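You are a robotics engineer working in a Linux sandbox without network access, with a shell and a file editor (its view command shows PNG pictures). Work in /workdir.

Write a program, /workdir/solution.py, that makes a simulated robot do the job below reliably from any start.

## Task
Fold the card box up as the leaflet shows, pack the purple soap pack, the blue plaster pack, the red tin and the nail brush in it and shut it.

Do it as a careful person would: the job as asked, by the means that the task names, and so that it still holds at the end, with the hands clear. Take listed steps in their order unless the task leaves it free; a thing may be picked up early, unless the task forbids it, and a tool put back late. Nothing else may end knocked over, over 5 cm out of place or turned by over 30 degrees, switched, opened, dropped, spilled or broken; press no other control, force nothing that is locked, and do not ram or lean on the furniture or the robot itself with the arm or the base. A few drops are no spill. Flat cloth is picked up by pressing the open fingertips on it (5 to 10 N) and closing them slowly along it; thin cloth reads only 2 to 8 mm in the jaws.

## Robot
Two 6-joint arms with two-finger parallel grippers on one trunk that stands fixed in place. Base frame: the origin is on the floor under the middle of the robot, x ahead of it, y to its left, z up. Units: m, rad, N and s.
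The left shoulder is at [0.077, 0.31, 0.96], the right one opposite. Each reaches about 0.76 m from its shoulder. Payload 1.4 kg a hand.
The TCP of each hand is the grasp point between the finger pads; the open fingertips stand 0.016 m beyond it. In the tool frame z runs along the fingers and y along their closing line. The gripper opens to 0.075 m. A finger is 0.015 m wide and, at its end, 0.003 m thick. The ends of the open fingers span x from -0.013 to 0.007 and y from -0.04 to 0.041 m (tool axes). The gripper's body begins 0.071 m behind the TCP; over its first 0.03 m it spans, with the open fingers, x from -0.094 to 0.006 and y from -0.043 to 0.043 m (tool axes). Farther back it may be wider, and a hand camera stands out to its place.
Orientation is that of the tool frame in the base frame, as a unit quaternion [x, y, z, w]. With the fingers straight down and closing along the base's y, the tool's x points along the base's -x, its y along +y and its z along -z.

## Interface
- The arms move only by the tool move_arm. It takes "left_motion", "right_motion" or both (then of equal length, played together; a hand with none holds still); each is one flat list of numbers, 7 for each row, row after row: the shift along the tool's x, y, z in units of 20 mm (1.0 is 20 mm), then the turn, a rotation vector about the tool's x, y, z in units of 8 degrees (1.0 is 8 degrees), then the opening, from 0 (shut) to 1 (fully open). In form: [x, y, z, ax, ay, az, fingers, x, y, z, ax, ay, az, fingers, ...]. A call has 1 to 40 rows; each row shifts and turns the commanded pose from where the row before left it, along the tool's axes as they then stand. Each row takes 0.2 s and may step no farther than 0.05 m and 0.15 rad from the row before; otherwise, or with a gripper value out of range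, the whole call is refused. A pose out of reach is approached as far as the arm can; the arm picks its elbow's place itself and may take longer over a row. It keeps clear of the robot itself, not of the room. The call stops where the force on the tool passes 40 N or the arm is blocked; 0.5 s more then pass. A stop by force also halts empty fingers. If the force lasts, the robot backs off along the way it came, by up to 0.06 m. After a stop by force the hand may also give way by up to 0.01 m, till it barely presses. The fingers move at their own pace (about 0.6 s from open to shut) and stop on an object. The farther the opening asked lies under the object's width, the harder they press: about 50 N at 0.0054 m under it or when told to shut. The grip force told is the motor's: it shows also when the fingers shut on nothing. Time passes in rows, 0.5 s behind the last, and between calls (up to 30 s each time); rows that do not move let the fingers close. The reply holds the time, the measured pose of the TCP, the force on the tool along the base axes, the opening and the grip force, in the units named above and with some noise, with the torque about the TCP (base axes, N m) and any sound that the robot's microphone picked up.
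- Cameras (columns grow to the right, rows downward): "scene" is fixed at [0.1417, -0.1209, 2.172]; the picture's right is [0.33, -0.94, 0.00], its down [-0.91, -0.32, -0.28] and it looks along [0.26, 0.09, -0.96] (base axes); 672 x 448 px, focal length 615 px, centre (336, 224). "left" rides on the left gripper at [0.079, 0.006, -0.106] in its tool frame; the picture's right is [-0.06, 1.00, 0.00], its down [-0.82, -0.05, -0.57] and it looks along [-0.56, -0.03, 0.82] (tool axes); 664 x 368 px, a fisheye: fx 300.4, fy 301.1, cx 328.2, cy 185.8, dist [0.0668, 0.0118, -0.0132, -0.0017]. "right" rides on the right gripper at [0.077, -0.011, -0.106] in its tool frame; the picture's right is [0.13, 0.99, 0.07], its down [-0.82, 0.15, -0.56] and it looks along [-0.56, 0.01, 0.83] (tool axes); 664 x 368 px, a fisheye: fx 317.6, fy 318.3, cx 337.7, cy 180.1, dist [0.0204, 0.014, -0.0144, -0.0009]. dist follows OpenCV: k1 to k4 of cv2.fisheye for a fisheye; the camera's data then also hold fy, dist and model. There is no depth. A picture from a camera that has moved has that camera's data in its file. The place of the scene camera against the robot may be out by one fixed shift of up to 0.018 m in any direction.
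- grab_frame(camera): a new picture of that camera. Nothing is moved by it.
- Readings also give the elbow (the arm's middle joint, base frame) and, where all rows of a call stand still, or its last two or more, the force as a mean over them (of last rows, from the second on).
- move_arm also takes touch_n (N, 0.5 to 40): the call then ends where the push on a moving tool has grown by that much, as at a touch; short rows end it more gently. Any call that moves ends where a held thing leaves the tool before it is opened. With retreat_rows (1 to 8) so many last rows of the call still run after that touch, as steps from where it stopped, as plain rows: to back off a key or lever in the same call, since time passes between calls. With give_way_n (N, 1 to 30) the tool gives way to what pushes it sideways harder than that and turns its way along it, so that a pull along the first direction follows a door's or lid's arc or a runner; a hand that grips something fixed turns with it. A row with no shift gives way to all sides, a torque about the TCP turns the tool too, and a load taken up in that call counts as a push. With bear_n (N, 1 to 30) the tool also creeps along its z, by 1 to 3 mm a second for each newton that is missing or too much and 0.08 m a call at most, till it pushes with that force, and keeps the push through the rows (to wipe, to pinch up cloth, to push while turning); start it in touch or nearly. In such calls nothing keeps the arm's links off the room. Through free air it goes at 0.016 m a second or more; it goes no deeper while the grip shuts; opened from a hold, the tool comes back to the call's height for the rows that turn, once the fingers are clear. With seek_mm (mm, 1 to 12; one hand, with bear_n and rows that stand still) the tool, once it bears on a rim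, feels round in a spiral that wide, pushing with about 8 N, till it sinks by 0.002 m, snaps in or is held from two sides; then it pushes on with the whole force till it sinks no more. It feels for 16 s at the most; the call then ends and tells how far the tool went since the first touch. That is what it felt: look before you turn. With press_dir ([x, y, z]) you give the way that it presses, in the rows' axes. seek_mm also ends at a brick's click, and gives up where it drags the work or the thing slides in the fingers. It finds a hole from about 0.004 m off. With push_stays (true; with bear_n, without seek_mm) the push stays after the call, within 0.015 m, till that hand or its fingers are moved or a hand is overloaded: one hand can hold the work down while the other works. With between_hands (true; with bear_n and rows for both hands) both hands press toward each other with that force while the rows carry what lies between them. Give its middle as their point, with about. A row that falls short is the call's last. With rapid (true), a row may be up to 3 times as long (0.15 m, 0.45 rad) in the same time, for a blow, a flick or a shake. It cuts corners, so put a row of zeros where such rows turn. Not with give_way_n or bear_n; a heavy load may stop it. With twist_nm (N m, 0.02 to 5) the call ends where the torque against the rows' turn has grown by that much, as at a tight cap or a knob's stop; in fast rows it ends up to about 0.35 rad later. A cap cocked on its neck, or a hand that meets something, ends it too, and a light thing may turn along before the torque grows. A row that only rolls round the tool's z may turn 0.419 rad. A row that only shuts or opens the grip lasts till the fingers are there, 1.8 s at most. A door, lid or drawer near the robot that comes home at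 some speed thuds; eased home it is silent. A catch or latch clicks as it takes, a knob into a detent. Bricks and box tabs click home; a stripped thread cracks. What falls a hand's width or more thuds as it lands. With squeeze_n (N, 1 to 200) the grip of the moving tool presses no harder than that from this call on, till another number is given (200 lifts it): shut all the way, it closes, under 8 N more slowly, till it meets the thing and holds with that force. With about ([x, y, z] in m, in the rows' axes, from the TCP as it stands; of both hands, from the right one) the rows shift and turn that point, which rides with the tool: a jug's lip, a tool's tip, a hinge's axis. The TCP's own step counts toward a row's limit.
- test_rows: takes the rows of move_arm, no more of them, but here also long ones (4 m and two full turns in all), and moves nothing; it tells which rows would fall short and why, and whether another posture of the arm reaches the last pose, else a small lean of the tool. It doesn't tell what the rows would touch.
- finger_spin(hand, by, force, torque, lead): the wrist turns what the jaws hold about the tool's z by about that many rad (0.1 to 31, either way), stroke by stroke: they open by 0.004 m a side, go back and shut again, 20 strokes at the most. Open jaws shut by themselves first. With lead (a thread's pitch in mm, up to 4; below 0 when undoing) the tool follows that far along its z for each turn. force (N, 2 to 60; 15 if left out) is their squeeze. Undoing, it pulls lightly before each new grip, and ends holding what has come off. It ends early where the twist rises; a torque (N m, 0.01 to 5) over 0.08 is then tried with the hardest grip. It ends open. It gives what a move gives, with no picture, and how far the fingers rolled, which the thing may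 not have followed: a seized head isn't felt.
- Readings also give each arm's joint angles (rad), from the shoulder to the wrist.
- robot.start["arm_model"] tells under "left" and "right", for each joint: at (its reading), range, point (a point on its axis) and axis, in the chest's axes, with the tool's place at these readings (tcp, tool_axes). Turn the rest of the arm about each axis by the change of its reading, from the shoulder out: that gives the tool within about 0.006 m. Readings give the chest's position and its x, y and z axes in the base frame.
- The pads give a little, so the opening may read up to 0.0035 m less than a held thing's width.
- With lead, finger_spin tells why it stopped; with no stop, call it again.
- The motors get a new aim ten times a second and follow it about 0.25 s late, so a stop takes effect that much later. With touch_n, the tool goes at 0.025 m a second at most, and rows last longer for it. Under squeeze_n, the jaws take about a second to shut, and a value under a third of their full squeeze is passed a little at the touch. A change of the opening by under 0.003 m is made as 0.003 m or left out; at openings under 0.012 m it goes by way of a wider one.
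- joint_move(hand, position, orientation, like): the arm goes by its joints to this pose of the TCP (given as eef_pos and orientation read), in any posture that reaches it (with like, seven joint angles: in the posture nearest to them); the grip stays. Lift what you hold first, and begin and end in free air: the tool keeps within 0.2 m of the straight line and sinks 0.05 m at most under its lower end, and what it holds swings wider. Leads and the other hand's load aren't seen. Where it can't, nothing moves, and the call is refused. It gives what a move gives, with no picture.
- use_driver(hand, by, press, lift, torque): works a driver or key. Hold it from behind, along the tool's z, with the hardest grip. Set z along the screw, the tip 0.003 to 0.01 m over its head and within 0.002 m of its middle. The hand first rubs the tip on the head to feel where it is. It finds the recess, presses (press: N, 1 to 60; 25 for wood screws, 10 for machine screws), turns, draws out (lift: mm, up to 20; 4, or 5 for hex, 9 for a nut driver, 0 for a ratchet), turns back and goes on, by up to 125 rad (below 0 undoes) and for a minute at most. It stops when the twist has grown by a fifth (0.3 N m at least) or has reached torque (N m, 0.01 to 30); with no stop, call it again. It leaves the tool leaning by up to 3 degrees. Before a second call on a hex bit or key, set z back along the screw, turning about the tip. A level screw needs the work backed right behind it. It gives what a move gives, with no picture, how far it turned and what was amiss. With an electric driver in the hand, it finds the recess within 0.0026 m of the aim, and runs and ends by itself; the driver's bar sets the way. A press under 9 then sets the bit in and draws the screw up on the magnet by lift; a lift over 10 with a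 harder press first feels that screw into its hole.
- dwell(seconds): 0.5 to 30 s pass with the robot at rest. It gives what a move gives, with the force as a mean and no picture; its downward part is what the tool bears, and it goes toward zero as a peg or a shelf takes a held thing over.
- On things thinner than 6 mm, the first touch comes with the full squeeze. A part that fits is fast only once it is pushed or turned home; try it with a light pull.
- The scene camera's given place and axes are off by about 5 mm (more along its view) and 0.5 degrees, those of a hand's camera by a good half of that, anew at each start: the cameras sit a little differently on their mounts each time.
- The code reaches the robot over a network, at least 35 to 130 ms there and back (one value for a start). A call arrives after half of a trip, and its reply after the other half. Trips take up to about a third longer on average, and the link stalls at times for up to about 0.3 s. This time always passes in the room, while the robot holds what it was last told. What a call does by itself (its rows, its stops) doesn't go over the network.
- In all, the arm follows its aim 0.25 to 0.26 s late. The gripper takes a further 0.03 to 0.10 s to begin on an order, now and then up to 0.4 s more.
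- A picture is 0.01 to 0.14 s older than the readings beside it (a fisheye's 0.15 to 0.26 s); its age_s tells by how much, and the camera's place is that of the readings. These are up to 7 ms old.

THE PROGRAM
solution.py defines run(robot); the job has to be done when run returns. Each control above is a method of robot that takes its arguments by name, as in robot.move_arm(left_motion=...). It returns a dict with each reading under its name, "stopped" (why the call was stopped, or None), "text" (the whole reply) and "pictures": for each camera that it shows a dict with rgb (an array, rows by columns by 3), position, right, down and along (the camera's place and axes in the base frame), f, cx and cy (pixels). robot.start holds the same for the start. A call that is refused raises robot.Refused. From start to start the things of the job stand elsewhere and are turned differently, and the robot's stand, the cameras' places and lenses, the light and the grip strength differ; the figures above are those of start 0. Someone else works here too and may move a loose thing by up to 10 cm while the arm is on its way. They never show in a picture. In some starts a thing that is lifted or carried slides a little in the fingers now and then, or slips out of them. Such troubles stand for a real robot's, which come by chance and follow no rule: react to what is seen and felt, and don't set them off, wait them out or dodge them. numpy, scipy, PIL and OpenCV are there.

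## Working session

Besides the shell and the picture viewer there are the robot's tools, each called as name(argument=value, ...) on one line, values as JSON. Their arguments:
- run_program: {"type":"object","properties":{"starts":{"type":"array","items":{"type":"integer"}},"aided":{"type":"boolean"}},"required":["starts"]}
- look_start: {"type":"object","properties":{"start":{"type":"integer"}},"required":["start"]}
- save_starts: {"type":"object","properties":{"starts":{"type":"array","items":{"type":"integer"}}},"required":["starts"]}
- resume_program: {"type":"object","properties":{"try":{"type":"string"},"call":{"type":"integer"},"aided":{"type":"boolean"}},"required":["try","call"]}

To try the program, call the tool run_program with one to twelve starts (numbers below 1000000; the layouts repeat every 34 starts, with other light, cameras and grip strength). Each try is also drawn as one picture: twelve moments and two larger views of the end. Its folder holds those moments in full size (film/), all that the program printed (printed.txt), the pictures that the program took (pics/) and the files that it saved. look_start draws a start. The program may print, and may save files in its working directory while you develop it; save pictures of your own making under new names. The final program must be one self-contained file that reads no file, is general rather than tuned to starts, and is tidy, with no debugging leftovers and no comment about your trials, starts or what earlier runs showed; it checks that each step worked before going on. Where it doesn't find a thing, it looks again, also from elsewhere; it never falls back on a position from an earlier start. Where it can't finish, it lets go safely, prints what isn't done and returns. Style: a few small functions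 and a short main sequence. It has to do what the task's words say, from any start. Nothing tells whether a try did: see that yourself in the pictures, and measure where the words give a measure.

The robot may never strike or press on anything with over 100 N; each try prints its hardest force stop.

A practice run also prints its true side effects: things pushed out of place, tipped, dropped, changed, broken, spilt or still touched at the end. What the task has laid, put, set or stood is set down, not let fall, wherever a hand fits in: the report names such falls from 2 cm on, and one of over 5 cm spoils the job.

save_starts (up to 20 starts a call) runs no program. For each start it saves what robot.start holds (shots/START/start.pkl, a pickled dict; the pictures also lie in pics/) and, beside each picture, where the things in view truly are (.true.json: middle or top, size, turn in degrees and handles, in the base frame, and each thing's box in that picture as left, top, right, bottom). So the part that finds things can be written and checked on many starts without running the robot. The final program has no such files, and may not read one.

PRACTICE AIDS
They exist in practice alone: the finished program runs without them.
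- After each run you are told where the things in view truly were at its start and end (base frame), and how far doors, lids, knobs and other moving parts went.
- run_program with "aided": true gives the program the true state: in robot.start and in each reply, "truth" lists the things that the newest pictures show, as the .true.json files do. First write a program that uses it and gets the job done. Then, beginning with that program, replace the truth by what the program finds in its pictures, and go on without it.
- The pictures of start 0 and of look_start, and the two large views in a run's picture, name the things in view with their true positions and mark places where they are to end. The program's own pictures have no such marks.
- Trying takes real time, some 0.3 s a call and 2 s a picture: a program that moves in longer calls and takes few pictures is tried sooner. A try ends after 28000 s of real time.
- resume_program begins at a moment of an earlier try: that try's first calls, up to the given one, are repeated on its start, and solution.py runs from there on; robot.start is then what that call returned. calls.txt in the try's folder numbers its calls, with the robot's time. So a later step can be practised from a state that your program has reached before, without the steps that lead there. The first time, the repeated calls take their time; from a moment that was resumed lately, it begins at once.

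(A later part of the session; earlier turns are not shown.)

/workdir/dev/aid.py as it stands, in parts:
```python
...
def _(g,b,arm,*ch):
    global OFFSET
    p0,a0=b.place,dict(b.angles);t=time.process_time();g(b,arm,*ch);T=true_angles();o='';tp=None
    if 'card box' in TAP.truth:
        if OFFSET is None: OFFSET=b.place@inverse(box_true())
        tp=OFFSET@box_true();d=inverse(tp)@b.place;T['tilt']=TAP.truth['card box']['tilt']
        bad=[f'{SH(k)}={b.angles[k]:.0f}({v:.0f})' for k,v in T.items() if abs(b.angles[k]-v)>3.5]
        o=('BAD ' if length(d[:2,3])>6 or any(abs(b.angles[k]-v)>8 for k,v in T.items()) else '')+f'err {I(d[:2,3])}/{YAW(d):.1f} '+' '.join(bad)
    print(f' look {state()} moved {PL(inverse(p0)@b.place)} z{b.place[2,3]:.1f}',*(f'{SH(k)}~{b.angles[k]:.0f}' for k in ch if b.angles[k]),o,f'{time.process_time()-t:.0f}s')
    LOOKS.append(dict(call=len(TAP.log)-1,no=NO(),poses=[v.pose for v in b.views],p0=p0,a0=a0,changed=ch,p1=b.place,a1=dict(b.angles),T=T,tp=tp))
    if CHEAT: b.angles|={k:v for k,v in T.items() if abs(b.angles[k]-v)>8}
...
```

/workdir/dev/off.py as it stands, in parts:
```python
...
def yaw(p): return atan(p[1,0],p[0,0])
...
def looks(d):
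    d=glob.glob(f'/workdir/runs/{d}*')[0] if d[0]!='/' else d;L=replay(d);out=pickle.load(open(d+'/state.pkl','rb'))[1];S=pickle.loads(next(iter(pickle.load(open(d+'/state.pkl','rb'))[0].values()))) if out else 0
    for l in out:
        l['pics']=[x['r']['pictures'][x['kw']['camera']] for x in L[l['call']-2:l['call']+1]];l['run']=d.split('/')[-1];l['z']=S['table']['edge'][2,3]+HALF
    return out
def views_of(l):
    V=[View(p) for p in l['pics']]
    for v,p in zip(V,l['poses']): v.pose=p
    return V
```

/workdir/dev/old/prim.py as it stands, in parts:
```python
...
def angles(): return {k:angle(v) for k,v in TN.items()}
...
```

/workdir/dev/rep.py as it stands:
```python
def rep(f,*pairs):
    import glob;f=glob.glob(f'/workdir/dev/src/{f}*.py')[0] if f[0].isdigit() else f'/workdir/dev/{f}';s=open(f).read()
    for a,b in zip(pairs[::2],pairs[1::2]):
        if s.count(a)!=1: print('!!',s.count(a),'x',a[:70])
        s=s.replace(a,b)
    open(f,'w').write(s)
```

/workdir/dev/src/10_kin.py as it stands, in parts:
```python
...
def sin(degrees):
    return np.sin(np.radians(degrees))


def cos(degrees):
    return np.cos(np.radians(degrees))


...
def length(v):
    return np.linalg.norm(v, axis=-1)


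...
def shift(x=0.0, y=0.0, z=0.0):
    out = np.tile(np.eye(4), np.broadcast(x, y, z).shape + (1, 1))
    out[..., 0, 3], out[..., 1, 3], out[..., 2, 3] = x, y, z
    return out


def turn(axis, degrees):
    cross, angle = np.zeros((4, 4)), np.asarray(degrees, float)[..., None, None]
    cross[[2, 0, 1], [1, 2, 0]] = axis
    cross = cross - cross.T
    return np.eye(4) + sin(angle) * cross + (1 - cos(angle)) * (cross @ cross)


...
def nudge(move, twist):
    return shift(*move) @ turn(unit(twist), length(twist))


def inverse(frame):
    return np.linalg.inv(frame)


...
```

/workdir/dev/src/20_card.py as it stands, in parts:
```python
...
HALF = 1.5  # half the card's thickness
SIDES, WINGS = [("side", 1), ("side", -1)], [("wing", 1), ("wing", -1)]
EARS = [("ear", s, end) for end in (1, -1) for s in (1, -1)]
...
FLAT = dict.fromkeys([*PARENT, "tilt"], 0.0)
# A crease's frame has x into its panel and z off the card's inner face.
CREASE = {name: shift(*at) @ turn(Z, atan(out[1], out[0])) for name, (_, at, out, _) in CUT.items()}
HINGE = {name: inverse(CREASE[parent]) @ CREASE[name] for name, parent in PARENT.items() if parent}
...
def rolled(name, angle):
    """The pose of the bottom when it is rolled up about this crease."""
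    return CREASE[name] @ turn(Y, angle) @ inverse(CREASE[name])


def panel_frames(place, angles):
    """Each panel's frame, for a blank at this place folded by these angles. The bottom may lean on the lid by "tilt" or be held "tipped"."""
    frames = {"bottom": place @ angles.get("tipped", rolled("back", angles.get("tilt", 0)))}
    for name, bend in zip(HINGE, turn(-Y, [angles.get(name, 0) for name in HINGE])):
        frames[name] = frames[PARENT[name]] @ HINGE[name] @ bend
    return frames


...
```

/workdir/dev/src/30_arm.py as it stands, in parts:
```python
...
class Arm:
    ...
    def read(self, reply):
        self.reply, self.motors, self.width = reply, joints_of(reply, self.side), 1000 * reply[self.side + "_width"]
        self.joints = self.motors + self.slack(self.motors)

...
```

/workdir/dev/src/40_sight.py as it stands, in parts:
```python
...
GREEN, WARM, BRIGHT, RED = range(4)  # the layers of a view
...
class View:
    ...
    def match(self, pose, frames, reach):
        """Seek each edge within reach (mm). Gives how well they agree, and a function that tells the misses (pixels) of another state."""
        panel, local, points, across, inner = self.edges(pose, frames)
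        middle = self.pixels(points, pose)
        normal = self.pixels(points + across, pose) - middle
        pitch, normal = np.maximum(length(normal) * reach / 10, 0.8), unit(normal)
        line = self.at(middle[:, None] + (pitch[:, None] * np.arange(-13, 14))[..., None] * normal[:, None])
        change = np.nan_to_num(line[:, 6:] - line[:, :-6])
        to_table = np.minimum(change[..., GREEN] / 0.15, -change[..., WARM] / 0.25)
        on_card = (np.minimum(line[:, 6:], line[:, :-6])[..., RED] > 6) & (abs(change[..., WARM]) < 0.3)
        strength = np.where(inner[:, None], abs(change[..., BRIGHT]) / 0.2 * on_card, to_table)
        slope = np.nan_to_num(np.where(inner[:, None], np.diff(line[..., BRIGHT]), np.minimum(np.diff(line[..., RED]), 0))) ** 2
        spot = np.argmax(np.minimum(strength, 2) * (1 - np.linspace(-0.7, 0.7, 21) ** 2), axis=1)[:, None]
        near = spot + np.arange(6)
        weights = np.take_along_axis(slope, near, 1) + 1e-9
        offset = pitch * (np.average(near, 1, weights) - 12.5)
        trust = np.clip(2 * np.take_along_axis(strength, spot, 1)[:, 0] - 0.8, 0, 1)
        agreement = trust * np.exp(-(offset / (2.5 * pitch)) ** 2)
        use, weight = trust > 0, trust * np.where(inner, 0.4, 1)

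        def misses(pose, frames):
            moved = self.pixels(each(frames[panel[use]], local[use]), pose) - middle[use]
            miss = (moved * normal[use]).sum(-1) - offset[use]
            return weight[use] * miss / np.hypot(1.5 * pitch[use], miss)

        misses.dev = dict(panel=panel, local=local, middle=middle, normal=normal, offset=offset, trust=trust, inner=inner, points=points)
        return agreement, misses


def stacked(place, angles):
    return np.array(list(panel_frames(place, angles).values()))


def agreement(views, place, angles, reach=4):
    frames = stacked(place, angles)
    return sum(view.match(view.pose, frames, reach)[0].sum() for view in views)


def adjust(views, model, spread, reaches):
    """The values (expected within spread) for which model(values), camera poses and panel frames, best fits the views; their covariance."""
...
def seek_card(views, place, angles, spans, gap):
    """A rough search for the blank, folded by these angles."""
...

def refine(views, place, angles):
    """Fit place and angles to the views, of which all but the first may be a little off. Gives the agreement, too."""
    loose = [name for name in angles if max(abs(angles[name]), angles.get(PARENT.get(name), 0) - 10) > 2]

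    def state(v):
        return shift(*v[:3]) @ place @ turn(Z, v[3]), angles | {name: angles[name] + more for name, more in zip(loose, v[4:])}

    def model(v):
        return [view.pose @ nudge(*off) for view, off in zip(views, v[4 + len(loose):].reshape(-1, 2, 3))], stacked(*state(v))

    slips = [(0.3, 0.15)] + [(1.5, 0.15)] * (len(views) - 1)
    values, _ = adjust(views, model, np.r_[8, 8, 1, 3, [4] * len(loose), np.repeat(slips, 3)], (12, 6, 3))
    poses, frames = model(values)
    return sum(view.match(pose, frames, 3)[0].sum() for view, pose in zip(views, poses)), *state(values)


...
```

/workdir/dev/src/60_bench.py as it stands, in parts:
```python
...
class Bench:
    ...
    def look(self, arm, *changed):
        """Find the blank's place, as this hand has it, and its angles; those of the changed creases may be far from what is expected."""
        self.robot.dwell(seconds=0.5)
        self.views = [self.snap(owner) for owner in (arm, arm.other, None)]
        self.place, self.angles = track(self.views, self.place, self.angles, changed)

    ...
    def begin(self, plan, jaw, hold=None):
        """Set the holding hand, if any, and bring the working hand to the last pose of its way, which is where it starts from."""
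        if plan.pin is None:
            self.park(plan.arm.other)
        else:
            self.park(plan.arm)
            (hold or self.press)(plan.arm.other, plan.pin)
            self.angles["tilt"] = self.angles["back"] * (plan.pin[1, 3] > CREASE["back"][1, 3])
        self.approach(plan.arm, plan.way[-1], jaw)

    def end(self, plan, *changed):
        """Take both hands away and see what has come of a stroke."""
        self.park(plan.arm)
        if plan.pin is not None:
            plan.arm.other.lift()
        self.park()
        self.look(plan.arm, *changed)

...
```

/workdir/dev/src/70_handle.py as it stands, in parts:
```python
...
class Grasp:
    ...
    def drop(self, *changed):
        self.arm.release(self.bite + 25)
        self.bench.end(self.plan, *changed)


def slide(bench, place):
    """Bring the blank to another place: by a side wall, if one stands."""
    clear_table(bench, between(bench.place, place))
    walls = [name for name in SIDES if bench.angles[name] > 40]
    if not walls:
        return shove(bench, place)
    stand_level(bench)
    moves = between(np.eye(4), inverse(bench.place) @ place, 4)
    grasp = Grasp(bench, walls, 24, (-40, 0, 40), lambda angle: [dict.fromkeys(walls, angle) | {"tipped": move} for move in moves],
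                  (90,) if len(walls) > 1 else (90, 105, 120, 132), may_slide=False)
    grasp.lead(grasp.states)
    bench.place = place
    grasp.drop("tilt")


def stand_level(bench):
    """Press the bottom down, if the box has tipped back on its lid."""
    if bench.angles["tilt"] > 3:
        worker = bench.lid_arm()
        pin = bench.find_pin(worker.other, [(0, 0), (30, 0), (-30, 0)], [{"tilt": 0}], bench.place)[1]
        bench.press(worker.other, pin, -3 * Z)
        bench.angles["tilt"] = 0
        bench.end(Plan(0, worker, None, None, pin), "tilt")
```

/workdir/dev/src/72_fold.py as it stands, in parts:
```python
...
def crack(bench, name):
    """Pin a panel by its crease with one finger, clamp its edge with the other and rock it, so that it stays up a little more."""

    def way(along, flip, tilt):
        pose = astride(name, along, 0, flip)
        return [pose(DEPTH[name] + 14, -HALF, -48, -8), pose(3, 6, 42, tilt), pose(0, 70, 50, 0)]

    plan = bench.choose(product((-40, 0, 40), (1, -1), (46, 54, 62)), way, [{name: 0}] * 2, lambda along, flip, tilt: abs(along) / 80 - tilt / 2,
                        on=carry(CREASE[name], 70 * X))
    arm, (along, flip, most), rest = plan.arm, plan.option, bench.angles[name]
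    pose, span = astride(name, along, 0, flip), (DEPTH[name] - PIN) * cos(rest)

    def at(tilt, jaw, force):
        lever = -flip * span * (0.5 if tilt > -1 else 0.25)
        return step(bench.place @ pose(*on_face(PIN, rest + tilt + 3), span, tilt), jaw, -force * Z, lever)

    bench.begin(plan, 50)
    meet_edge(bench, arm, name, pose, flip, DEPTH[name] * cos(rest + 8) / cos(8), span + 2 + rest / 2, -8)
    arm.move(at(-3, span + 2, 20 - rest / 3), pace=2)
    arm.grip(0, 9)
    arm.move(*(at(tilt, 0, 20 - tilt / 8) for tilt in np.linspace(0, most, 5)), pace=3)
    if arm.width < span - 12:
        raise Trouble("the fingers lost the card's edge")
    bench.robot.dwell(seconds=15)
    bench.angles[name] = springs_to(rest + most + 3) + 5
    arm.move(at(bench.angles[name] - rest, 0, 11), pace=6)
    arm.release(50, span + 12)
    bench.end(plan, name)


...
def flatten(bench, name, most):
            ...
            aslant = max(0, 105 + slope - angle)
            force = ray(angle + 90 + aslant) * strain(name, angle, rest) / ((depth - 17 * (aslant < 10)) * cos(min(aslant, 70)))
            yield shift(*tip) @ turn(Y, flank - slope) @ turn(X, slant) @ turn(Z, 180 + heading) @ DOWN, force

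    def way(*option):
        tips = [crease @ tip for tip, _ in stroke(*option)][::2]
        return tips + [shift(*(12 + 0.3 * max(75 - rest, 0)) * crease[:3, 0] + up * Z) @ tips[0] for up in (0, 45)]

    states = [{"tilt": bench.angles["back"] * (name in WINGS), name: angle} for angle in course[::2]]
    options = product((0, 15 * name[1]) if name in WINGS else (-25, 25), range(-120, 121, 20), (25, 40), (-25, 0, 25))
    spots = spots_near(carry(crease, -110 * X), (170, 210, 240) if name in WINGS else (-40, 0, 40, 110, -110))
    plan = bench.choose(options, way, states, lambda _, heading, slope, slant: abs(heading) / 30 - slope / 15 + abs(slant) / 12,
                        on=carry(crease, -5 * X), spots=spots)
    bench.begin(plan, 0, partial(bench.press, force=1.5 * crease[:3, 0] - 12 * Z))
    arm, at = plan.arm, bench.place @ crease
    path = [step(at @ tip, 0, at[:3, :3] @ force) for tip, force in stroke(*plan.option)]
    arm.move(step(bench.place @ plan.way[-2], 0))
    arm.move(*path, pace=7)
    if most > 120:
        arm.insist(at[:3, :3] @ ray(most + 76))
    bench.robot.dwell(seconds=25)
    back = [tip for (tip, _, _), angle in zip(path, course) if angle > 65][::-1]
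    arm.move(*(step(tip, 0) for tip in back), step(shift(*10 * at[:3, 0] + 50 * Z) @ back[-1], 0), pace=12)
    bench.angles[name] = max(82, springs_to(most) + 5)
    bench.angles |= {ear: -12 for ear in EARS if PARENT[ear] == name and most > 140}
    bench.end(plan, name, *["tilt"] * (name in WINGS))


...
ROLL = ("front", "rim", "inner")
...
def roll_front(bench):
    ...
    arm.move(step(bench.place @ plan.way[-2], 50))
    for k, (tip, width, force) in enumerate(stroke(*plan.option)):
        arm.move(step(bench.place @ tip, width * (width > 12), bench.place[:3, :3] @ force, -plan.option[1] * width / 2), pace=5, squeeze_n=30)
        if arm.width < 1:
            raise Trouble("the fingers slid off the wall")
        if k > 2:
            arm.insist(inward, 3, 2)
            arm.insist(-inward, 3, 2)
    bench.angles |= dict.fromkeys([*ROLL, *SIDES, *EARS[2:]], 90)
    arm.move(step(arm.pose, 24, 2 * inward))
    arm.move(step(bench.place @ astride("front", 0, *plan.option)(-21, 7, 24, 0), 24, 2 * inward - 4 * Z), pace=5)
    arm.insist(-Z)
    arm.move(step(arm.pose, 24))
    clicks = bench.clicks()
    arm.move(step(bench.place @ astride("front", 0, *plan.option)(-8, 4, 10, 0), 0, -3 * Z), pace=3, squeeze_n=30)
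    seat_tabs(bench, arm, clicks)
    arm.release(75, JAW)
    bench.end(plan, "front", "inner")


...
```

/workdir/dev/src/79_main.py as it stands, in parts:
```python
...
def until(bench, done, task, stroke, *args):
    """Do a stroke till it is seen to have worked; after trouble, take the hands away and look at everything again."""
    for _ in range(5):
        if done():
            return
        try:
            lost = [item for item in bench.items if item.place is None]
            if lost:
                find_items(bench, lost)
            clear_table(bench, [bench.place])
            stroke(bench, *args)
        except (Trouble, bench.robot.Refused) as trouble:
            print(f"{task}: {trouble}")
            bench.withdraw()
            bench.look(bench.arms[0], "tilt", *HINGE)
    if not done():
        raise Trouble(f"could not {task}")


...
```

View /workdir/runs/082_start84/film.png

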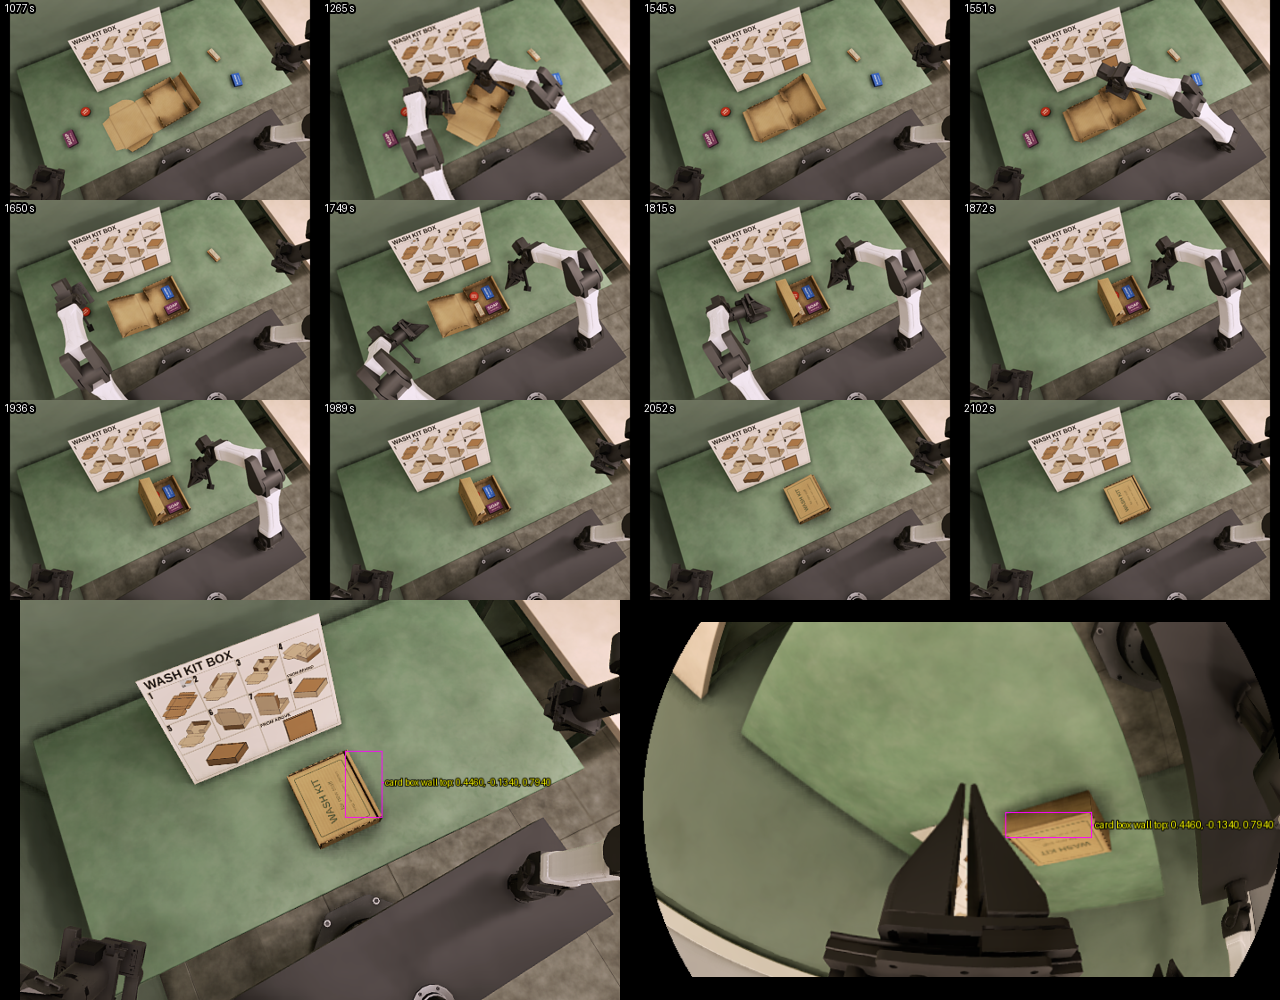

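```bash
cd /workdir/dev
cat > tev.py <<'E'
"""tracker evaluation: tev.py mode(given|all|far) runs..."""
from off import *
def SH(n): return n[:2] if isinstance(n,str) else n[0][0]+''.join('+-'[v<0] for v in n[1:])
mode=sys.argv[1];n=bad=0;t0=time.time();E=[];A=[]
for run in sys.argv[2:]:
  for l in looks(run):
    if l['tp'] is None or (not l['changed'] and mode!='given') or run=='078' and l['no']>500: continue
    T=dict(l['T']);a0=dict(l['a0']);a0['tilt']=float(a0['tilt']>8 or a0['tilt']==1);T['tilt']=float(T['tilt']>8)
    fixed=LOCKED if T['front']>88 and T['rim']>75 else {}
    if run in('079','080','081') and a0['inner']==90 and not fixed: continue
    for k in a0:
        if k in T and k not in l['changed'] and k!='tilt': a0[k]=T[k] if abs(T[k])>3 else 0
    ch=('tilt',*HINGE) if mode!='given' else l['changed'];p0=l['p0'].copy();p0[2,3]=l['z']
    if mode=='far': p0=shift(60*cos(77*n),60*sin(77*n))@p0@turn(Z,25*cos(50*n))
    p,a=track(views_of(l),p0,a0|fixed,[k for k in ch if k not in fixed],fixed)
    d=inverse(l['tp'])@p;w=[f'{SH(k)}={a[k]:.0f}({v:.0f})' for k,v in T.items() if abs(a[k]-v)>(9 if k!='tilt' else .5)];n+=1
    if not T['tilt']: E.append(length(d[:2,3]))
    A+=[abs(a[k]-T[k]) for k in l['changed'] if k in T and len(l['changed'])<6]
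    if w or length(d[:2,3])>6+16*T['tilt']: bad+=1;print(run,l['no'],d[:2,3],round(yaw(d)),*w)
print(mode,n,'looks',bad,'bad',f'{(time.time()-t0)/n:.1f}s each; place',np.percentile(E,(50,90,99)),'angle',np.percentile(A,(50,90,99)))
E
cat > /tmp/ed.py <<'E'
from rep import rep
s=open('/workdir/dev/src/40_sight.py').read()
a=s.index('def refine')
s=s[:a]+'''def refine(views, place, angles, doubts):
    """Fit the place and the angles in doubt to the views, of which all but the first may be a little off. Gives the agreement, too."""
    loose = [name for name in doubts if abs(angles[name]) > 2]

    def state(v):
        return shift(*v[:3]) @ place @ turn(Z, v[3]), angles | {name: angles[name] + more for name, more in zip(loose, v[4:])}

    def model(v):
        return [view.pose @ nudge(*off) for view, off in zip(views, v[4 + len(loose):].reshape(-1, 2, 3))], stacked(*state(v))

    slips = [(0.3, 0.15)] + [(1.5, 0.15)] * (len(views) - 1)
    values, _ = adjust(views, model, np.r_[8, 8, 1, 3, [doubts[name] for name in loose], np.repeat(slips, 3)], (12, 6, 3))
    poses, frames = model(values)
    return sum(view.match(pose, frames, 3)[0].sum() for view, pose in zip(views, poses)), *state(values)


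def guesses(name):
    """States to try when this crease is in doubt."""
    if name == "lid":
        return [{"back": back, "lid": lid} for back, lid in product(range(20, 91, 7), range(0, 92, 7))]
    if name == "inner":
        return [{"front": front, "rim": rim, "inner": inner} for front, rim, inner in product(range(20, 91, 7), (30, 52), (0, 40, 60, 80))]
    return [{name: angle} for angle in range(0, 117, 4)]


def track(views, place, angles, changed, fixed):
    """The blank's place and angles, from where they are expected or, if it fits better, from wherever the blank has got to."""
    doubts, fits = {name: 4 if name in changed else 1.5 for name in HINGE if name not in fixed}, []
    for state in [angles] + [angles | {"tilt": 1 - angles["tilt"]}] * (15 < angles["back"] < 60):
        for start in (place, seek_card(views, place, state, (132, 132, 54), 12)):
            if fits and length(stacked(start, state)[:, :3, 3] - stacked(*fits[-1][1:])[:, :3, 3]).max() < 10:
                break
            fit = refine(views, start, state, doubts)
            for name in filter(doubts.get, changed):
                _, at, now = fit
                best = max([{}, *guesses(name)], key=lambda guess: agreement(views, at, now | guess) - 3 * bool(guess))
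                if best:
                    fit = max(fit, refine(views, at, now | best, doubts), key=lambda other: other[0] + 3 * (other is fit))
            fits.append(fit)
    return max(fits, key=lambda fit: fit[0] + 10 * (fit is fits[0]))[1:]
'''
open('/workdir/dev/src/40_sight.py','w').write(s)
rep('20','''The bottom may lean on the lid by "tilt" or be held "tipped"."""''','''With a "tilt" of 1 it lies on its lid; it may be held "tipped"."""''',
'rolled("back", angles.get("tilt", 0)))}','rolled("back", angles.get("tilt", 0) * angles.get("back", 0)))}',
'''# A crease's frame''','''LOCKED = dict.fromkeys(["front", *SIDES, *EARS[2:]], 90) | {"rim": 82, "inner": 97}  # with the tabs in their slots
# A crease's frame''')
rep('60',"""        self.place, self.angles = track(self.views, self.place, self.angles, changed)""",
"""        fixed, place = LOCKED if self.latched else {}, shift(z=HALF + (self.table.edge - self.place)[2, 3]) @ self.place
        self.place, self.angles = track(self.views, place, self.angles | fixed, changed, fixed)""",
"""self.angles["tilt"] = self.angles["back"] * (plan.pin[1, 3] > CREASE["back"][1, 3])""","""self.angles["tilt"] = int(plan.pin[1, 3] > CREASE["back"][1, 3] and self.angles["back"] > 15)""")
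rep('72','''{"tilt": bench.angles["back"] * (name in WINGS), name: angle}''','''{"tilt": name in WINGS, name: angle}''','''bench.end(plan, name, *["tilt"] * (name in WINGS))''','bench.end(plan, name)',
"bench.angles |= dict.fromkeys([*ROLL, *SIDES, *EARS[2:]], 90)","bench.angles |= LOCKED",'bench.end(plan, "front", "inner")','bench.end(plan, "inner", *SIDES, *EARS[2:])')
rep('70','grasp.drop("tilt")','grasp.drop()','if bench.angles["tilt"] > 3:','if bench.angles["tilt"]:','None, None, pin), "tilt")','None, None, pin))')
rep('79','bench.look(bench.arms[0], "tilt", *HINGE)','bench.look(bench.arms[0], *HINGE)')
rep('aid.py',"T['tilt']=TAP.truth['card box']['tilt']","T['tilt']=TAP.truth['card box']['tilt'];tilt=T.pop('tilt')",
"if abs(b.angles[k]-v)>3.5]","if abs(b.angles[k]-v)>4.5]+['TILT']*((tilt>8)!=b.angles['tilt'])","length(d[:2,3])>6 or","length(d[:2,3])>6+.6*tilt or","T=T,tp=tp))","T=T|{'tilt':tilt} if tp is not None else T,tp=tp))")
E
./py /tmp/ed.py; (./py tev.py all 072_start70 072_start73 072_start84 074_start70 074_start73 074_start84 > /tmp/o1 2>&1 &  ./py tev.py all 078 079 080 081 082 > /tmp/o2 2>&1; wait); cat /tmp/o1 /tmp/o2
```

```text
072_start70 128 [-2.   0.3] 0 e-+=17(-0)
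072_start70 162 [-1.2 -2.5] 0 s-=84(0) e--=100(0)
072_start70 186 [ 0.4 -2.3] 0 s-=79(-0) e--=99(0)
072_start73 199 [ 0.3 -2.8] 0 w+=92(0) e++=20(0)
072_start73 221 [-0.1 -2. ] 0 w+=95(0) e++=20(0)
072_start73 239 [ 0.3 -2.2] 0 w+=96(0) e++=21(0) e+-=131(0)
072_start73 258 [-0.6 -2.5] -1 w+=96(0) e++=21(0) e+-=131(0)
072_start73 276 [-0.9 -2.9] 0 w+=96(0) e++=21(0) e+-=131(0)
074_start73 200 [ 0.8 -1.8] 0 e++=15(0)
074_start73 221 [-0.7 -2.2] 0 e++=15(0)
074_start73 244 [-1.2 -2.5] 0 s+=84(0) e+-=105(0)
074_start73 265 [-0.5 -2.1] 0 s+=94(0)
074_start73 286 [-1.5 -2.4] 0 s+=82(0) e+-=112(0)
074_start73 302 [-0.7 -1.7] 0 s+=88(0) e+-=98(-0)
074_start84 184 [0.6 1.6] 1 e-+=117(0)
074_start84 205 [0.7 1.6] 1 e--=36(0)
074_start84 228 [ 2.1 -1.1] 0 e-+=123(0) e--=24(0)
074_start84 244 [ 1.2 -0.3] 1 e-+=122(0) e--=18(0)
all 53 looks 18 bad 4.3s each; place [2.3 2.8 2.9] angle [0.3 1.4 1.5]
079 461 [ 1.  -0.5] 1 ri=28(1) in=41(66)
079 530 [ 0.1 -0.2] 1 ri=31(1) in=54(82)
079 594 [ 1.2 -0.1] 0 ri=53(28) in=123(83)
079 657 [0.4 0.3] 0 ri=29(14) in=70(83) e+-=87(109)
079 721 [1.  1.4] 0 in=110(83)
079 789 [0.8 1.2] 0 ri=54(23) in=54(83)
081 647 [0.2 0.3] 0 w+=115(104)
081 674 [  0.4 -19.3] 0 e-+=6(95)
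082 820 [ 1.6 -0.2] 0 ba=34(65) li=63(51)
082 855 [ 1.5 -1. ] 0 ba=49(62) fl=76(66) e-+=117(91)
082 890 [-0.1 -1. ] 1 ba=49(62)
082 925 [-0.1  0.1] 1 ba=50(62) e-+=78(90)
082 960 [ 0.3 -0.5] 0 fl=103(92) w-=120(103)
082 975 [ 0.6 -0.4] 0 fl=63(87) w+=69(103) w-=80(103)
all 28 looks 14 bad 7.1s each; place [1.  2.5 3.8] angle [ 1.6 22.2 35.2]
```

```bash
cd /workdir/dev; cat > /tmp/ed.py <<'E'
from rep import rep
rep('40',"""        agreement = trust * np.exp(-(offset / (2.5 * pitch)) ** 2)
""","""        inside, outside = line[:, 7], line[:, 19]
        amiss = np.maximum(inside[:, RED] < -5, np.where(inner, 0.3, 0.8) * (outside[:, RED] > 6) * (outside[:, WARM] > 0.5))
        agreement = (1 + amiss) * trust * np.exp(-(offset / (2.5 * pitch)) ** 2) - amiss
""")
rep('tev.py',"    fixed=","    if run=='082' and 810<l['no']<940 and l['changed']: T|={'back':50,'lid':46}\n    fixed=")
E
./py /tmp/ed.py; cat > te.sh <<'E'
#!/bin/bash
cd /workdir/dev; ./py tev.py $1 072_start70 072_start73 072_start84 074_start70 074_start73 074_start84 > /tmp/o1 2>&1 &  ./py tev.py $1 078 079 080 081 082 > /tmp/o2 2>&1; wait; cat /tmp/o1 /tmp/o2
E
chmod +x te.sh; ./te.sh all
```

```text
072_start70 186 [ 0.4 -2.3] 0 e--=15(0)
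072_start73 199 [ 0.3 -2.8] 0 e++=19(0)
072_start73 221 [ 0.3 -2. ] 0 e++=18(0)
072_start73 239 [ 0.5 -2.3] 0 e++=16(0)
072_start73 258 [-0.4 -2.5] -1 e++=18(0)
072_start73 276 [-0.7 -2.9] 0 e++=17(0)
all 53 looks 6 bad 3.8s each; place [2.4 2.8 2.9] angle [0.4 1.4 2.6]
079 461 [ 1.  -0.5] 1 ri=28(1) in=41(66)
079 530 [ 0.1 -0.1] 1 ri=31(1) in=54(82)
079 594 [1.2 1.1] 0 ri=56(28) in=119(83) e--=50(89)
079 657 [0.7 1.3] 0 in=108(83)
079 721 [1.  1.4] 0 in=110(83)
079 789 [0.7 0.6] 0 ri=52(23) in=56(83) e--=77(89)
081 647 [0.2 0.3] 0 w+=115(104)
082 855 [ 1.3 -0.7] 0 e-+=77(91)
082 960 [ 0.3 -0.5] 0 fl=103(92) w-=120(103)
082 975 [ 0.6 -0.4] 0 fl=63(87) w+=69(103) w-=80(103)
all 28 looks 10 bad 6.7s each; place [1.  2.5 3.6] angle [ 1.5 21.1 32.4]
```

```bash
cd /workdir/dev; cat > /tmp/ed.py <<'E'
from rep import rep
rep('40',"""[{"front": front, "rim": rim, "inner": inner} for front, rim, inner in product(range(20, 91, 7), (30, 52), (0, 40, 60, 80))]""",
"""[{"front": front, "rim": 50, "inner": inner} for front, inner in product(range(30, 87, 7), range(0, 71, 7))]""","- 3 * bool(guess))","- 5 * bool(guess))","+ 3 * (other is fit)","+ 6 * (other is fit)")
E
./py /tmp/ed.py; ./te.sh far;  ./te.sh given
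```

```text
072_start73 221 [ 0.3 -2. ] 0 e++=18(0)
072_start73 239 [ 0.5 -2.3] 0 e++=16(0)
072_start73 258 [-0.4 -2.5] -1 e++=18(0)
072_start73 276 [-0.8 -2.9] 0 e++=17(0)
far 53 looks 4 bad 8.0s each; place [2.4 2.8 3. ] angle [0.3 1.4 2.1]
079 530 [-0.1  0.1] 1 ri=49(1) in=36(82)
079 594 [ 1.2 -0. ] 0 ri=53(28) in=123(83)
079 657 [0.2 0.3] 0 ri=52(14) in=48(83)
079 721 [1.1 1.3] 0 in=110(83)
079 789 [0.7 0.8] 0 ri=53(23) in=55(83) e--=76(89)
081 633 [ 0.3 -2.9] 1 w+=52(104) e++=60(94)
081 647 [ 0.5 -1.5] 0 li=10(-0) w+=115(104)
082 820 [ 1.  -0.1] 0 fl=93(66)
082 855 [ 1.3 -0.6] 0 e-+=79(91)
082 925 [-0.2  0.1] 1 e-+=77(90)
082 960 [ 0.  -0.5] 0 fl=103(92) w-=120(103)
082 975 [ 0.6 -0.5] 0 fl=63(87) w+=69(103) w-=80(103)
far 28 looks 12 bad 8.8s each; place [1.1 2.9 3.9] angle [ 1.5 23.  48.7]
Still running in the background as job /tmp/bash_jobs.1000/5b8977da5af4 (pid 12203).
```

```bash
cd /workdir/dev; sed -n '21,90p' src/45_items.py; cat src/47_table.py; sleep 120; cat /tmp/bash_jobs.1000/5b8977da5af4/stdout | tail -n +19
```

```text
def tints(view, points):
    """How much greener, warmer and brighter than the table these points look."""
    spots = view.at(view.pixels(ground((500, 0, points[0, 0, 2]), (250, 450), 10))).reshape(-1, 4)
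    spots = spots[spots[:, BRIGHT] > 4]
    usual = np.median(spots[spots[:, RED] <= 0.6 * np.percentile(spots[:, RED], 3)], axis=0) if len(spots) else np.nan
    return np.moveaxis(view.at(view.pixels(points)) - usual, -1, 0)[:3]


class Item:
    """A thing to pack: its place (the middle of its foot, x along it) and its size."""

    def __init__(self, name):
        self.name, self.place, self.packed = name, None, False
        self.size, self.test = np.array(KINDS[name][0]), KINDS[name][1]

    def seek(self, views, points, free):
        """Find it among the free ones of these points, which are at half its height: as a spot of its colour amid the table's."""
        own, table = np.zeros((2, *free.shape))
        for view in views:
            green, warm, bright = tints(view, points)
            own += cv2.morphologyEx(np.uint8(self.test(green, warm, bright)), cv2.MORPH_CLOSE, np.ones((5, 5)))
            table += np.hypot(green, warm) < 0.16
        share = (own - table) * free / (own + table + 1)
        score = gaussian_filter(share, 3.5) - 0.5 * gaussian_filter(share, 10)
        score *= gaussian_filter(1.0 * (table > own), 12) > 0.3
        self.place = shift(*points.reshape(-1, 3)[np.argmax(score)] - TALL / 2 * Z)
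        return score.max() > 0.15

    def measure(self, views, frames):
        """Take its outline from the nearest view that shows it whole. The card's frames tell what isn't the brush."""
        points = ground(self.place[:3, 3], (75, 75), 1)
        for view in sorted(views, key=lambda view: length(view.pose[:3, 3] - self.place[:3, 3]) / view.lens["f"]):
            eye, mask = view.pose[:3, 3], self.test(*tints(view, points))
            mask[mask] = np.isinf(first_hit(eye, points[mask], frames, 2)).all(0)
            mask = cv2.morphologyEx(cv2.morphologyEx(np.uint8(mask), cv2.MORPH_CLOSE, np.ones((5, 5))), cv2.MORPH_OPEN, np.ones((4, 4)))
            labels = cv2.connectedComponents(mask)[1]
            counts = np.bincount(labels[50:100, 50:100].ravel())[1:]
            if not counts.any():
                continue
            support = ((points[labels == 1 + np.argmax(counts)] - eye)[:, :2] @ COMPASS).max(0)
            low = 12 if self.name == "tin" else 0  # only its lid is red
            support = 2 + np.minimum(*(support * (1 - z / (eye[2] - self.place[2, 3])) for z in (low, TALL - 1)))
            width = support + np.roll(support, 180)
            yaw = np.argmin(width + 1.2 * np.roll(width, -90))
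            size = np.array([width[yaw], width[yaw - 90]])
            if (abs(size - KINDS[self.name][0]) < (12, 9)).all():
                self.place, self.size = shift(*eye[:2] + COMPASS @ support / 180, self.place[2, 3]) @ turn(Z, yaw), size
                return True
        return False

    @property
    def wide(self):
        """How far the jaws open to go over it."""
        return min(self.size[1] + 34, JAW)

    def top(self):
        return carry(self.place, [(*self.size * share, TALL) for share in product((-0.5, 0, 0.5), repeat=2)])

    def distance(self, points):
        local, corner = carry(inverse(self.place), points), np.r_[self.size, 2 * TALL] / 2
        return length(local - np.clip(local, -corner, corner))


# ---------------------------------------------------------------- the table

SHEET = turn(Y, -63)  # the leaflet's face from its foot: x up the page, y across it
PAGE = np.array([[0, -210, -60], [297, 210, 0]])
WIDTH = 1270  # of the table's top, short of its rims


class Table:
    """The table's front edge, its ends along that, and the leaflet that stands on it."""

    def __init__(self, views, height):
        def border(inset):
            up, across = np.linspace(inset, 297 - inset, 12), np.linspace(inset - 210, 210 - inset, 16)
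            return carry(SHEET, [(x, y, 0) for x, y in [*product(up, across[[0, -1]]), *product(up[[0, -1]], across)]])

        self.leaflet = search([(view, border(7), border(-10)) for view in views], shift(700, 0, height), (220, 300, 48), (12, 12, 4),
                              lambda d: np.minimum(-d[..., GREEN], 0.2 + d[..., BRIGHT]) / 0.2)
        line = np.linspace(-550 * Y, 450 * Y, 80)
        self.edge = search([(view, line + 8 * X, line - 16 * X) for view in views], shift(270, 0, height), (150, 0, 20), (10, 1, 2),
                           lambda d: np.minimum(d[..., GREEN], 0.2 + d[..., BRIGHT]) / 0.2)
        self.find_ends(views)

    def find_ends(self, views):
        """How far the table goes to the left and right: to where its green stops."""
        points = carry(self.edge, ground((200, 0, 0), (180, 900), 10))
        off = np.array([np.hypot(*tints(view, points)[:2]) for view in views])
        stops = []
        for outward in (off[..., 90:], off[..., 90::-1]):
            green = outward[..., :-2] < 0.16
            stops.append(gaussian_filter((green & (outward[..., 2:] > outward[..., :-2] + 0.07)).sum((0, 1)) / (green.sum((0, 1)) + 10), 1))
        left = max(range(400, 861, 10), key=lambda y: stops[0][y // 10] + stops[1][(WIDTH - y) // 10])
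        self.ends = left, WIDTH - left

    def margin(self, points):
        """How far these points are within the table's rim."""
        x, y, _ = np.moveaxis(carry(inverse(self.edge), points), -1, 0)
        return np.min([x, self.ends[0] - y, self.ends[1] + y], axis=0)

    def takes(self, card, places):
        """Whether the blank, with these points, can be slid through these places: well on the table, clear of leaflet and robot."""
        gaps = self.distance(carry(places, card)).min(-1)
        clear = gaps[-1] > 25 and gaps.min() > min(gaps[0] - 2, 15) and carry(places[-1], card)[:, 0].min() > PLATE[0] - 10
        return clear and self.margin(carry(places[-1], [0 * Y, 80 * Y])).min() > 45

    def distance(self, points):
        """How far these points are from the leaflet."""
        local = carry(inverse(self.leaflet @ SHEET), points)
        return length(local - np.clip(local, *PAGE))
072_start73 160 [-5.  -6.6] 0
072_start73 221 [ 0.3 -2. ] 0 e++=18(0)
072_start73 239 [ 0.5 -2.3] 0 e++=16(0)
072_start73 258 [-0.4 -2.5] -1 e++=18(0)
072_start73 276 [-0.7 -2.9] 0 e++=17(0)
074_start73 161 [-4.3 -6.5] 0
074_start73 336 [-6.5 -2.4] 0
074_start73 369 [-7.5 -2.4] 0
074_start73 383 [-5.6 -2.1] 0
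074_start73 461 [-6.7 -2.7] 0
074_start73 508 [-6.6 -2.2] 0
given 118 looks 11 bad 1.3s each; place [2.  3.1 7.9] angle [0.4 1.4 2.6]
079 530 [-0.   0.1] 1 ri=50(1) in=36(82)
079 594 [1.2 0.3] 0 ri=51(28) in=61(83)
079 657 [0.2 0.6] 0 ri=50(14) in=50(83)
079 721 [0.5 0.7] 0 ri=50(14) in=50(83)
079 789 [0.9 1.2] 0 ri=51(23) in=57(83)
081 638 [ 0.7 -7.3] 0
given 86 looks 6 bad 1.5s each; place [1.6 3.1 6. ] angle [ 1.4  7.5 39.5]
```

```bash
cd /workdir/dev; wc -l src/*; cat src/78_shut.py src/79_main.py
```

```text
  140 src/10_kin.py
   85 src/20_card.py
  193 src/30_arm.py
  203 src/40_sight.py
   81 src/45_items.py
   50 src/47_table.py
  217 src/60_bench.py
  106 src/65_survey.py
  141 src/70_handle.py
  250 src/72_fold.py
  108 src/75_pack.py
   73 src/78_shut.py
   73 src/79_main.py
 1720 total


# ---------------------------------------------------------------- shutting

SWING = [{"back": 90, "lid": angle} for angle in (30, 45, 58)]


def swing_lid(bench):
    """One hand braces the front wall. The other, wide open, pushes the back wall up with one finger and tips the lid over with the other."""
    arm, frames = bench.lid_arm(), bench.frames()
    lid = np.linspace(frames["lid"][:3, 3], frames["flap"][:3, 3])
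    low = lid[-1, 2] < 125
    start = lid[-1, 1] - 30 if low else lid[lid[:, 2] < 125, 1].max() + 30
    jaws = [73] * 4 + [73 * (not low)] * 3

    def plough(lean, slant, flip):
        course = [(84, 35, lean), (84, 35, 54), (84, 35, 42), (start + 25 - 100 * low, 35, lean)]
        course += [(start + back, z, lean) for back, z in ((25 * (not low), 35), (55, 35), (70, 70))]
        return [shift(0, y, z) @ turn(Z, 90) @ turn(Y, tilt) @ turn(X, slant) @ shift(-jaw / 2) @ turn(Z, -90 * flip) @ DOWN
                for (y, z, tilt), jaw in zip(course, jaws)]

    def brace(lean, slant, heading):
        tip = shift(0, -86, 25) @ turn(Z, -90) @ turn(Y, lean) @ turn(X, slant) @ turn(Z, heading) @ DOWN
        return [tip] * len(SWING) + [shift(0, -20, up) @ tip for up in (0, 50)]

    plan = bench.choose(product((62, 70), range(-40, 41, 20), (1, -1)), plough, SWING, lambda lean, slant, flip: abs(slant) / 10 - lean / 3, [arm])
    prop = bench.choose(product((35, 50), (-20, 0, 20), range(-180, 180, 30)), brace, SWING, lambda lean, slant, heading: abs(slant) / 10,
                        [arm.other], False)
    bench.begin(prop, 0)
    bench.approach(arm, plan.way[-1], jaws[-1])
    (*_, stop, before, over), tips, back = bench.place @ prop.way, bench.place @ plan.way, bench.place[:3, 1]
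    arm.other.move(step(before, 0), step(stop, 0), pace=10)
    arm.move(*(step(tip, jaw) for tip, jaw in zip(tips[:2:-1], jaws[:2:-1])), pace=12)
    for tip in tips[:3]:
        together({arm: [step(tip, 73, -3.5 * back)], arm.other: [step(stop, 0, 3 * back)]}, pace=6)
    bench.angles |= SWING[-1]
    together({arm: [step(arm.target, 73, -2 * Z)], arm.other: [step(stop, 0)]}, pace=6)
    arm.other.move(step(before, 0), step(over, 0), pace=10)


def tuck_flap(bench):
    """The free hand rests one fingertip on the lid, presses the flap in with the other and leads it down behind the front wall."""
    backstop, jaw, lean = bench.lid_arm(), 60, 28
    points = [(62, 35, 0), (66, 6, 0), (72, 6, 0), (78, 6, 0), (78, 16, 4), (78, 20, 50), (56, 35, 30)]

    def way(pitch, flip):
        hand = turn(-Y, 90 + lean) @ shift(z=jaw / 2 - HALF) @ clasp((jaw * sin(lean) - 2) / cos(lean), 0, 180 + pitch, flip)
        return [bench.frames({"back": 90, "lid": lid, "flap": 0})["flap"] @ shift(out, 0, -up) @ hand for lid, out, up in points]

    plan = bench.choose(product(range(-30, 31, 15), (1, -1)), way, [{"lid": lid} for lid, _, _ in points], lambda pitch, flip: abs(pitch) / 10,
                        [backstop.other], False)
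    arm = plan.arm
    bench.approach(arm, plan.way[-1], jaw)
    back = bench.place[:3, 1]
    for tip, (lid, out, up) in zip(bench.place @ plan.way, points[:-1]):
        squeeze = 4 * (out < 10) * back
        together({arm: [step(tip, jaw, squeeze - (up == 0) * (lid - 58) / 8 * Z)], backstop: [step(backstop.target, 73, -squeeze)]}, pace=6)
        if lid == 66:
            arm.insist(back, 3, 3)
    backstop.release(60, 73)
    bench.angles |= {"back": 87, "lid": 82, "flap": 92}
    bench.end(plan, "lid", "back")


def press_lid(bench):
    """Press the lid down flush with the walls."""
    idle = bench.lid_arm()
    pin = bench.find_pin(idle.other, [(0, -45, 52)], [FLAT], bench.place)[1]
    bench.press(idle.other, pin, 0 * Z)
    idle.other.insist(-Z, 1)
    bench.robot.dwell(seconds=30)
    bench.angles |= {"lid": 92, "flap": 88}
    bench.end(Plan(0, idle, None, None, pin), "lid")


# ---------------------------------------------------------------- the job


def until(bench, done, task, stroke, *args):
    """Do a stroke till it is seen to have worked; after trouble, take the hands away and look at everything again."""
    for _ in range(5):
        if done():
            return
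        try:
            lost = [item for item in bench.items if item.place is None]
            if lost:
                find_items(bench, lost)
            clear_table(bench, [bench.place])
            stroke(bench, *args)
        except (Trouble, bench.robot.Refused) as trouble:
            print(f"{task}: {trouble}")
            bench.withdraw()
            bench.look(bench.arms[0], *HINGE)
    if not done():
        raise Trouble(f"could not {task}")


def fold(bench, stroke, name, least, *args):
    until(bench, lambda: bench.angles[name] >= least, f"fold {name}", stroke, name, *args)


def fold_tray(bench):
    near, far = sorted(SIDES, key=lambda name: (bench.place @ CREASE[name])[0, 3])
    fold(bench, crack, far, 31)
    fold(bench, bend, far, 55)
    fold(bench, tip_over, near, 38)
    for side in (near, far):
        fold(bench, flatten, side, 79, 148)
    for ear in EARS:
        fold(bench, fold_ear, ear, 76 + 6 * ear[2], 140 + 5 * ear[2])
    for side in (near, far):
        fold(bench, flatten, side, 74, 102)
    fold(bench, tip_over, "front", 33)
    fold(bench, curl, "rim", 40)
    until(bench, lambda: bench.latched, "lock the front wall", roll_front)


def fold_lid(bench):
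    fold(bench, tip_over, "back", 30)
    for wing in WINGS:
        fold(bench, twist, wing, 42, 120)
    fold(bench, twist, "flap", 58, 135)
    for wing in WINGS:
        fold(bench, flatten, wing, 90, 160)


def shut(bench):
    swing_lid(bench)
    tuck_flap(bench)


def run(robot):
    bench, left = Bench(robot), "folded, packed or shut"
    try:
        survey(bench)
        fold_tray(bench)
        fold_lid(bench)
        left = "packed or shut"
        for item in bench.items:
            until(bench, lambda: item.packed, f"pack the {item.name}", pack, item)
        left = "shut"
        until(bench, lambda: bench.angles["back"] + bench.angles["lid"] > 160, "tuck the lid in", shut)
        until(bench, lambda: bench.angles["back"] + bench.angles["lid"] > 177, "press the lid down", press_lid)
    except (Trouble, robot.Refused) as trouble:
        bench.withdraw()
        print(f"The box is not {left}: {trouble}")
```

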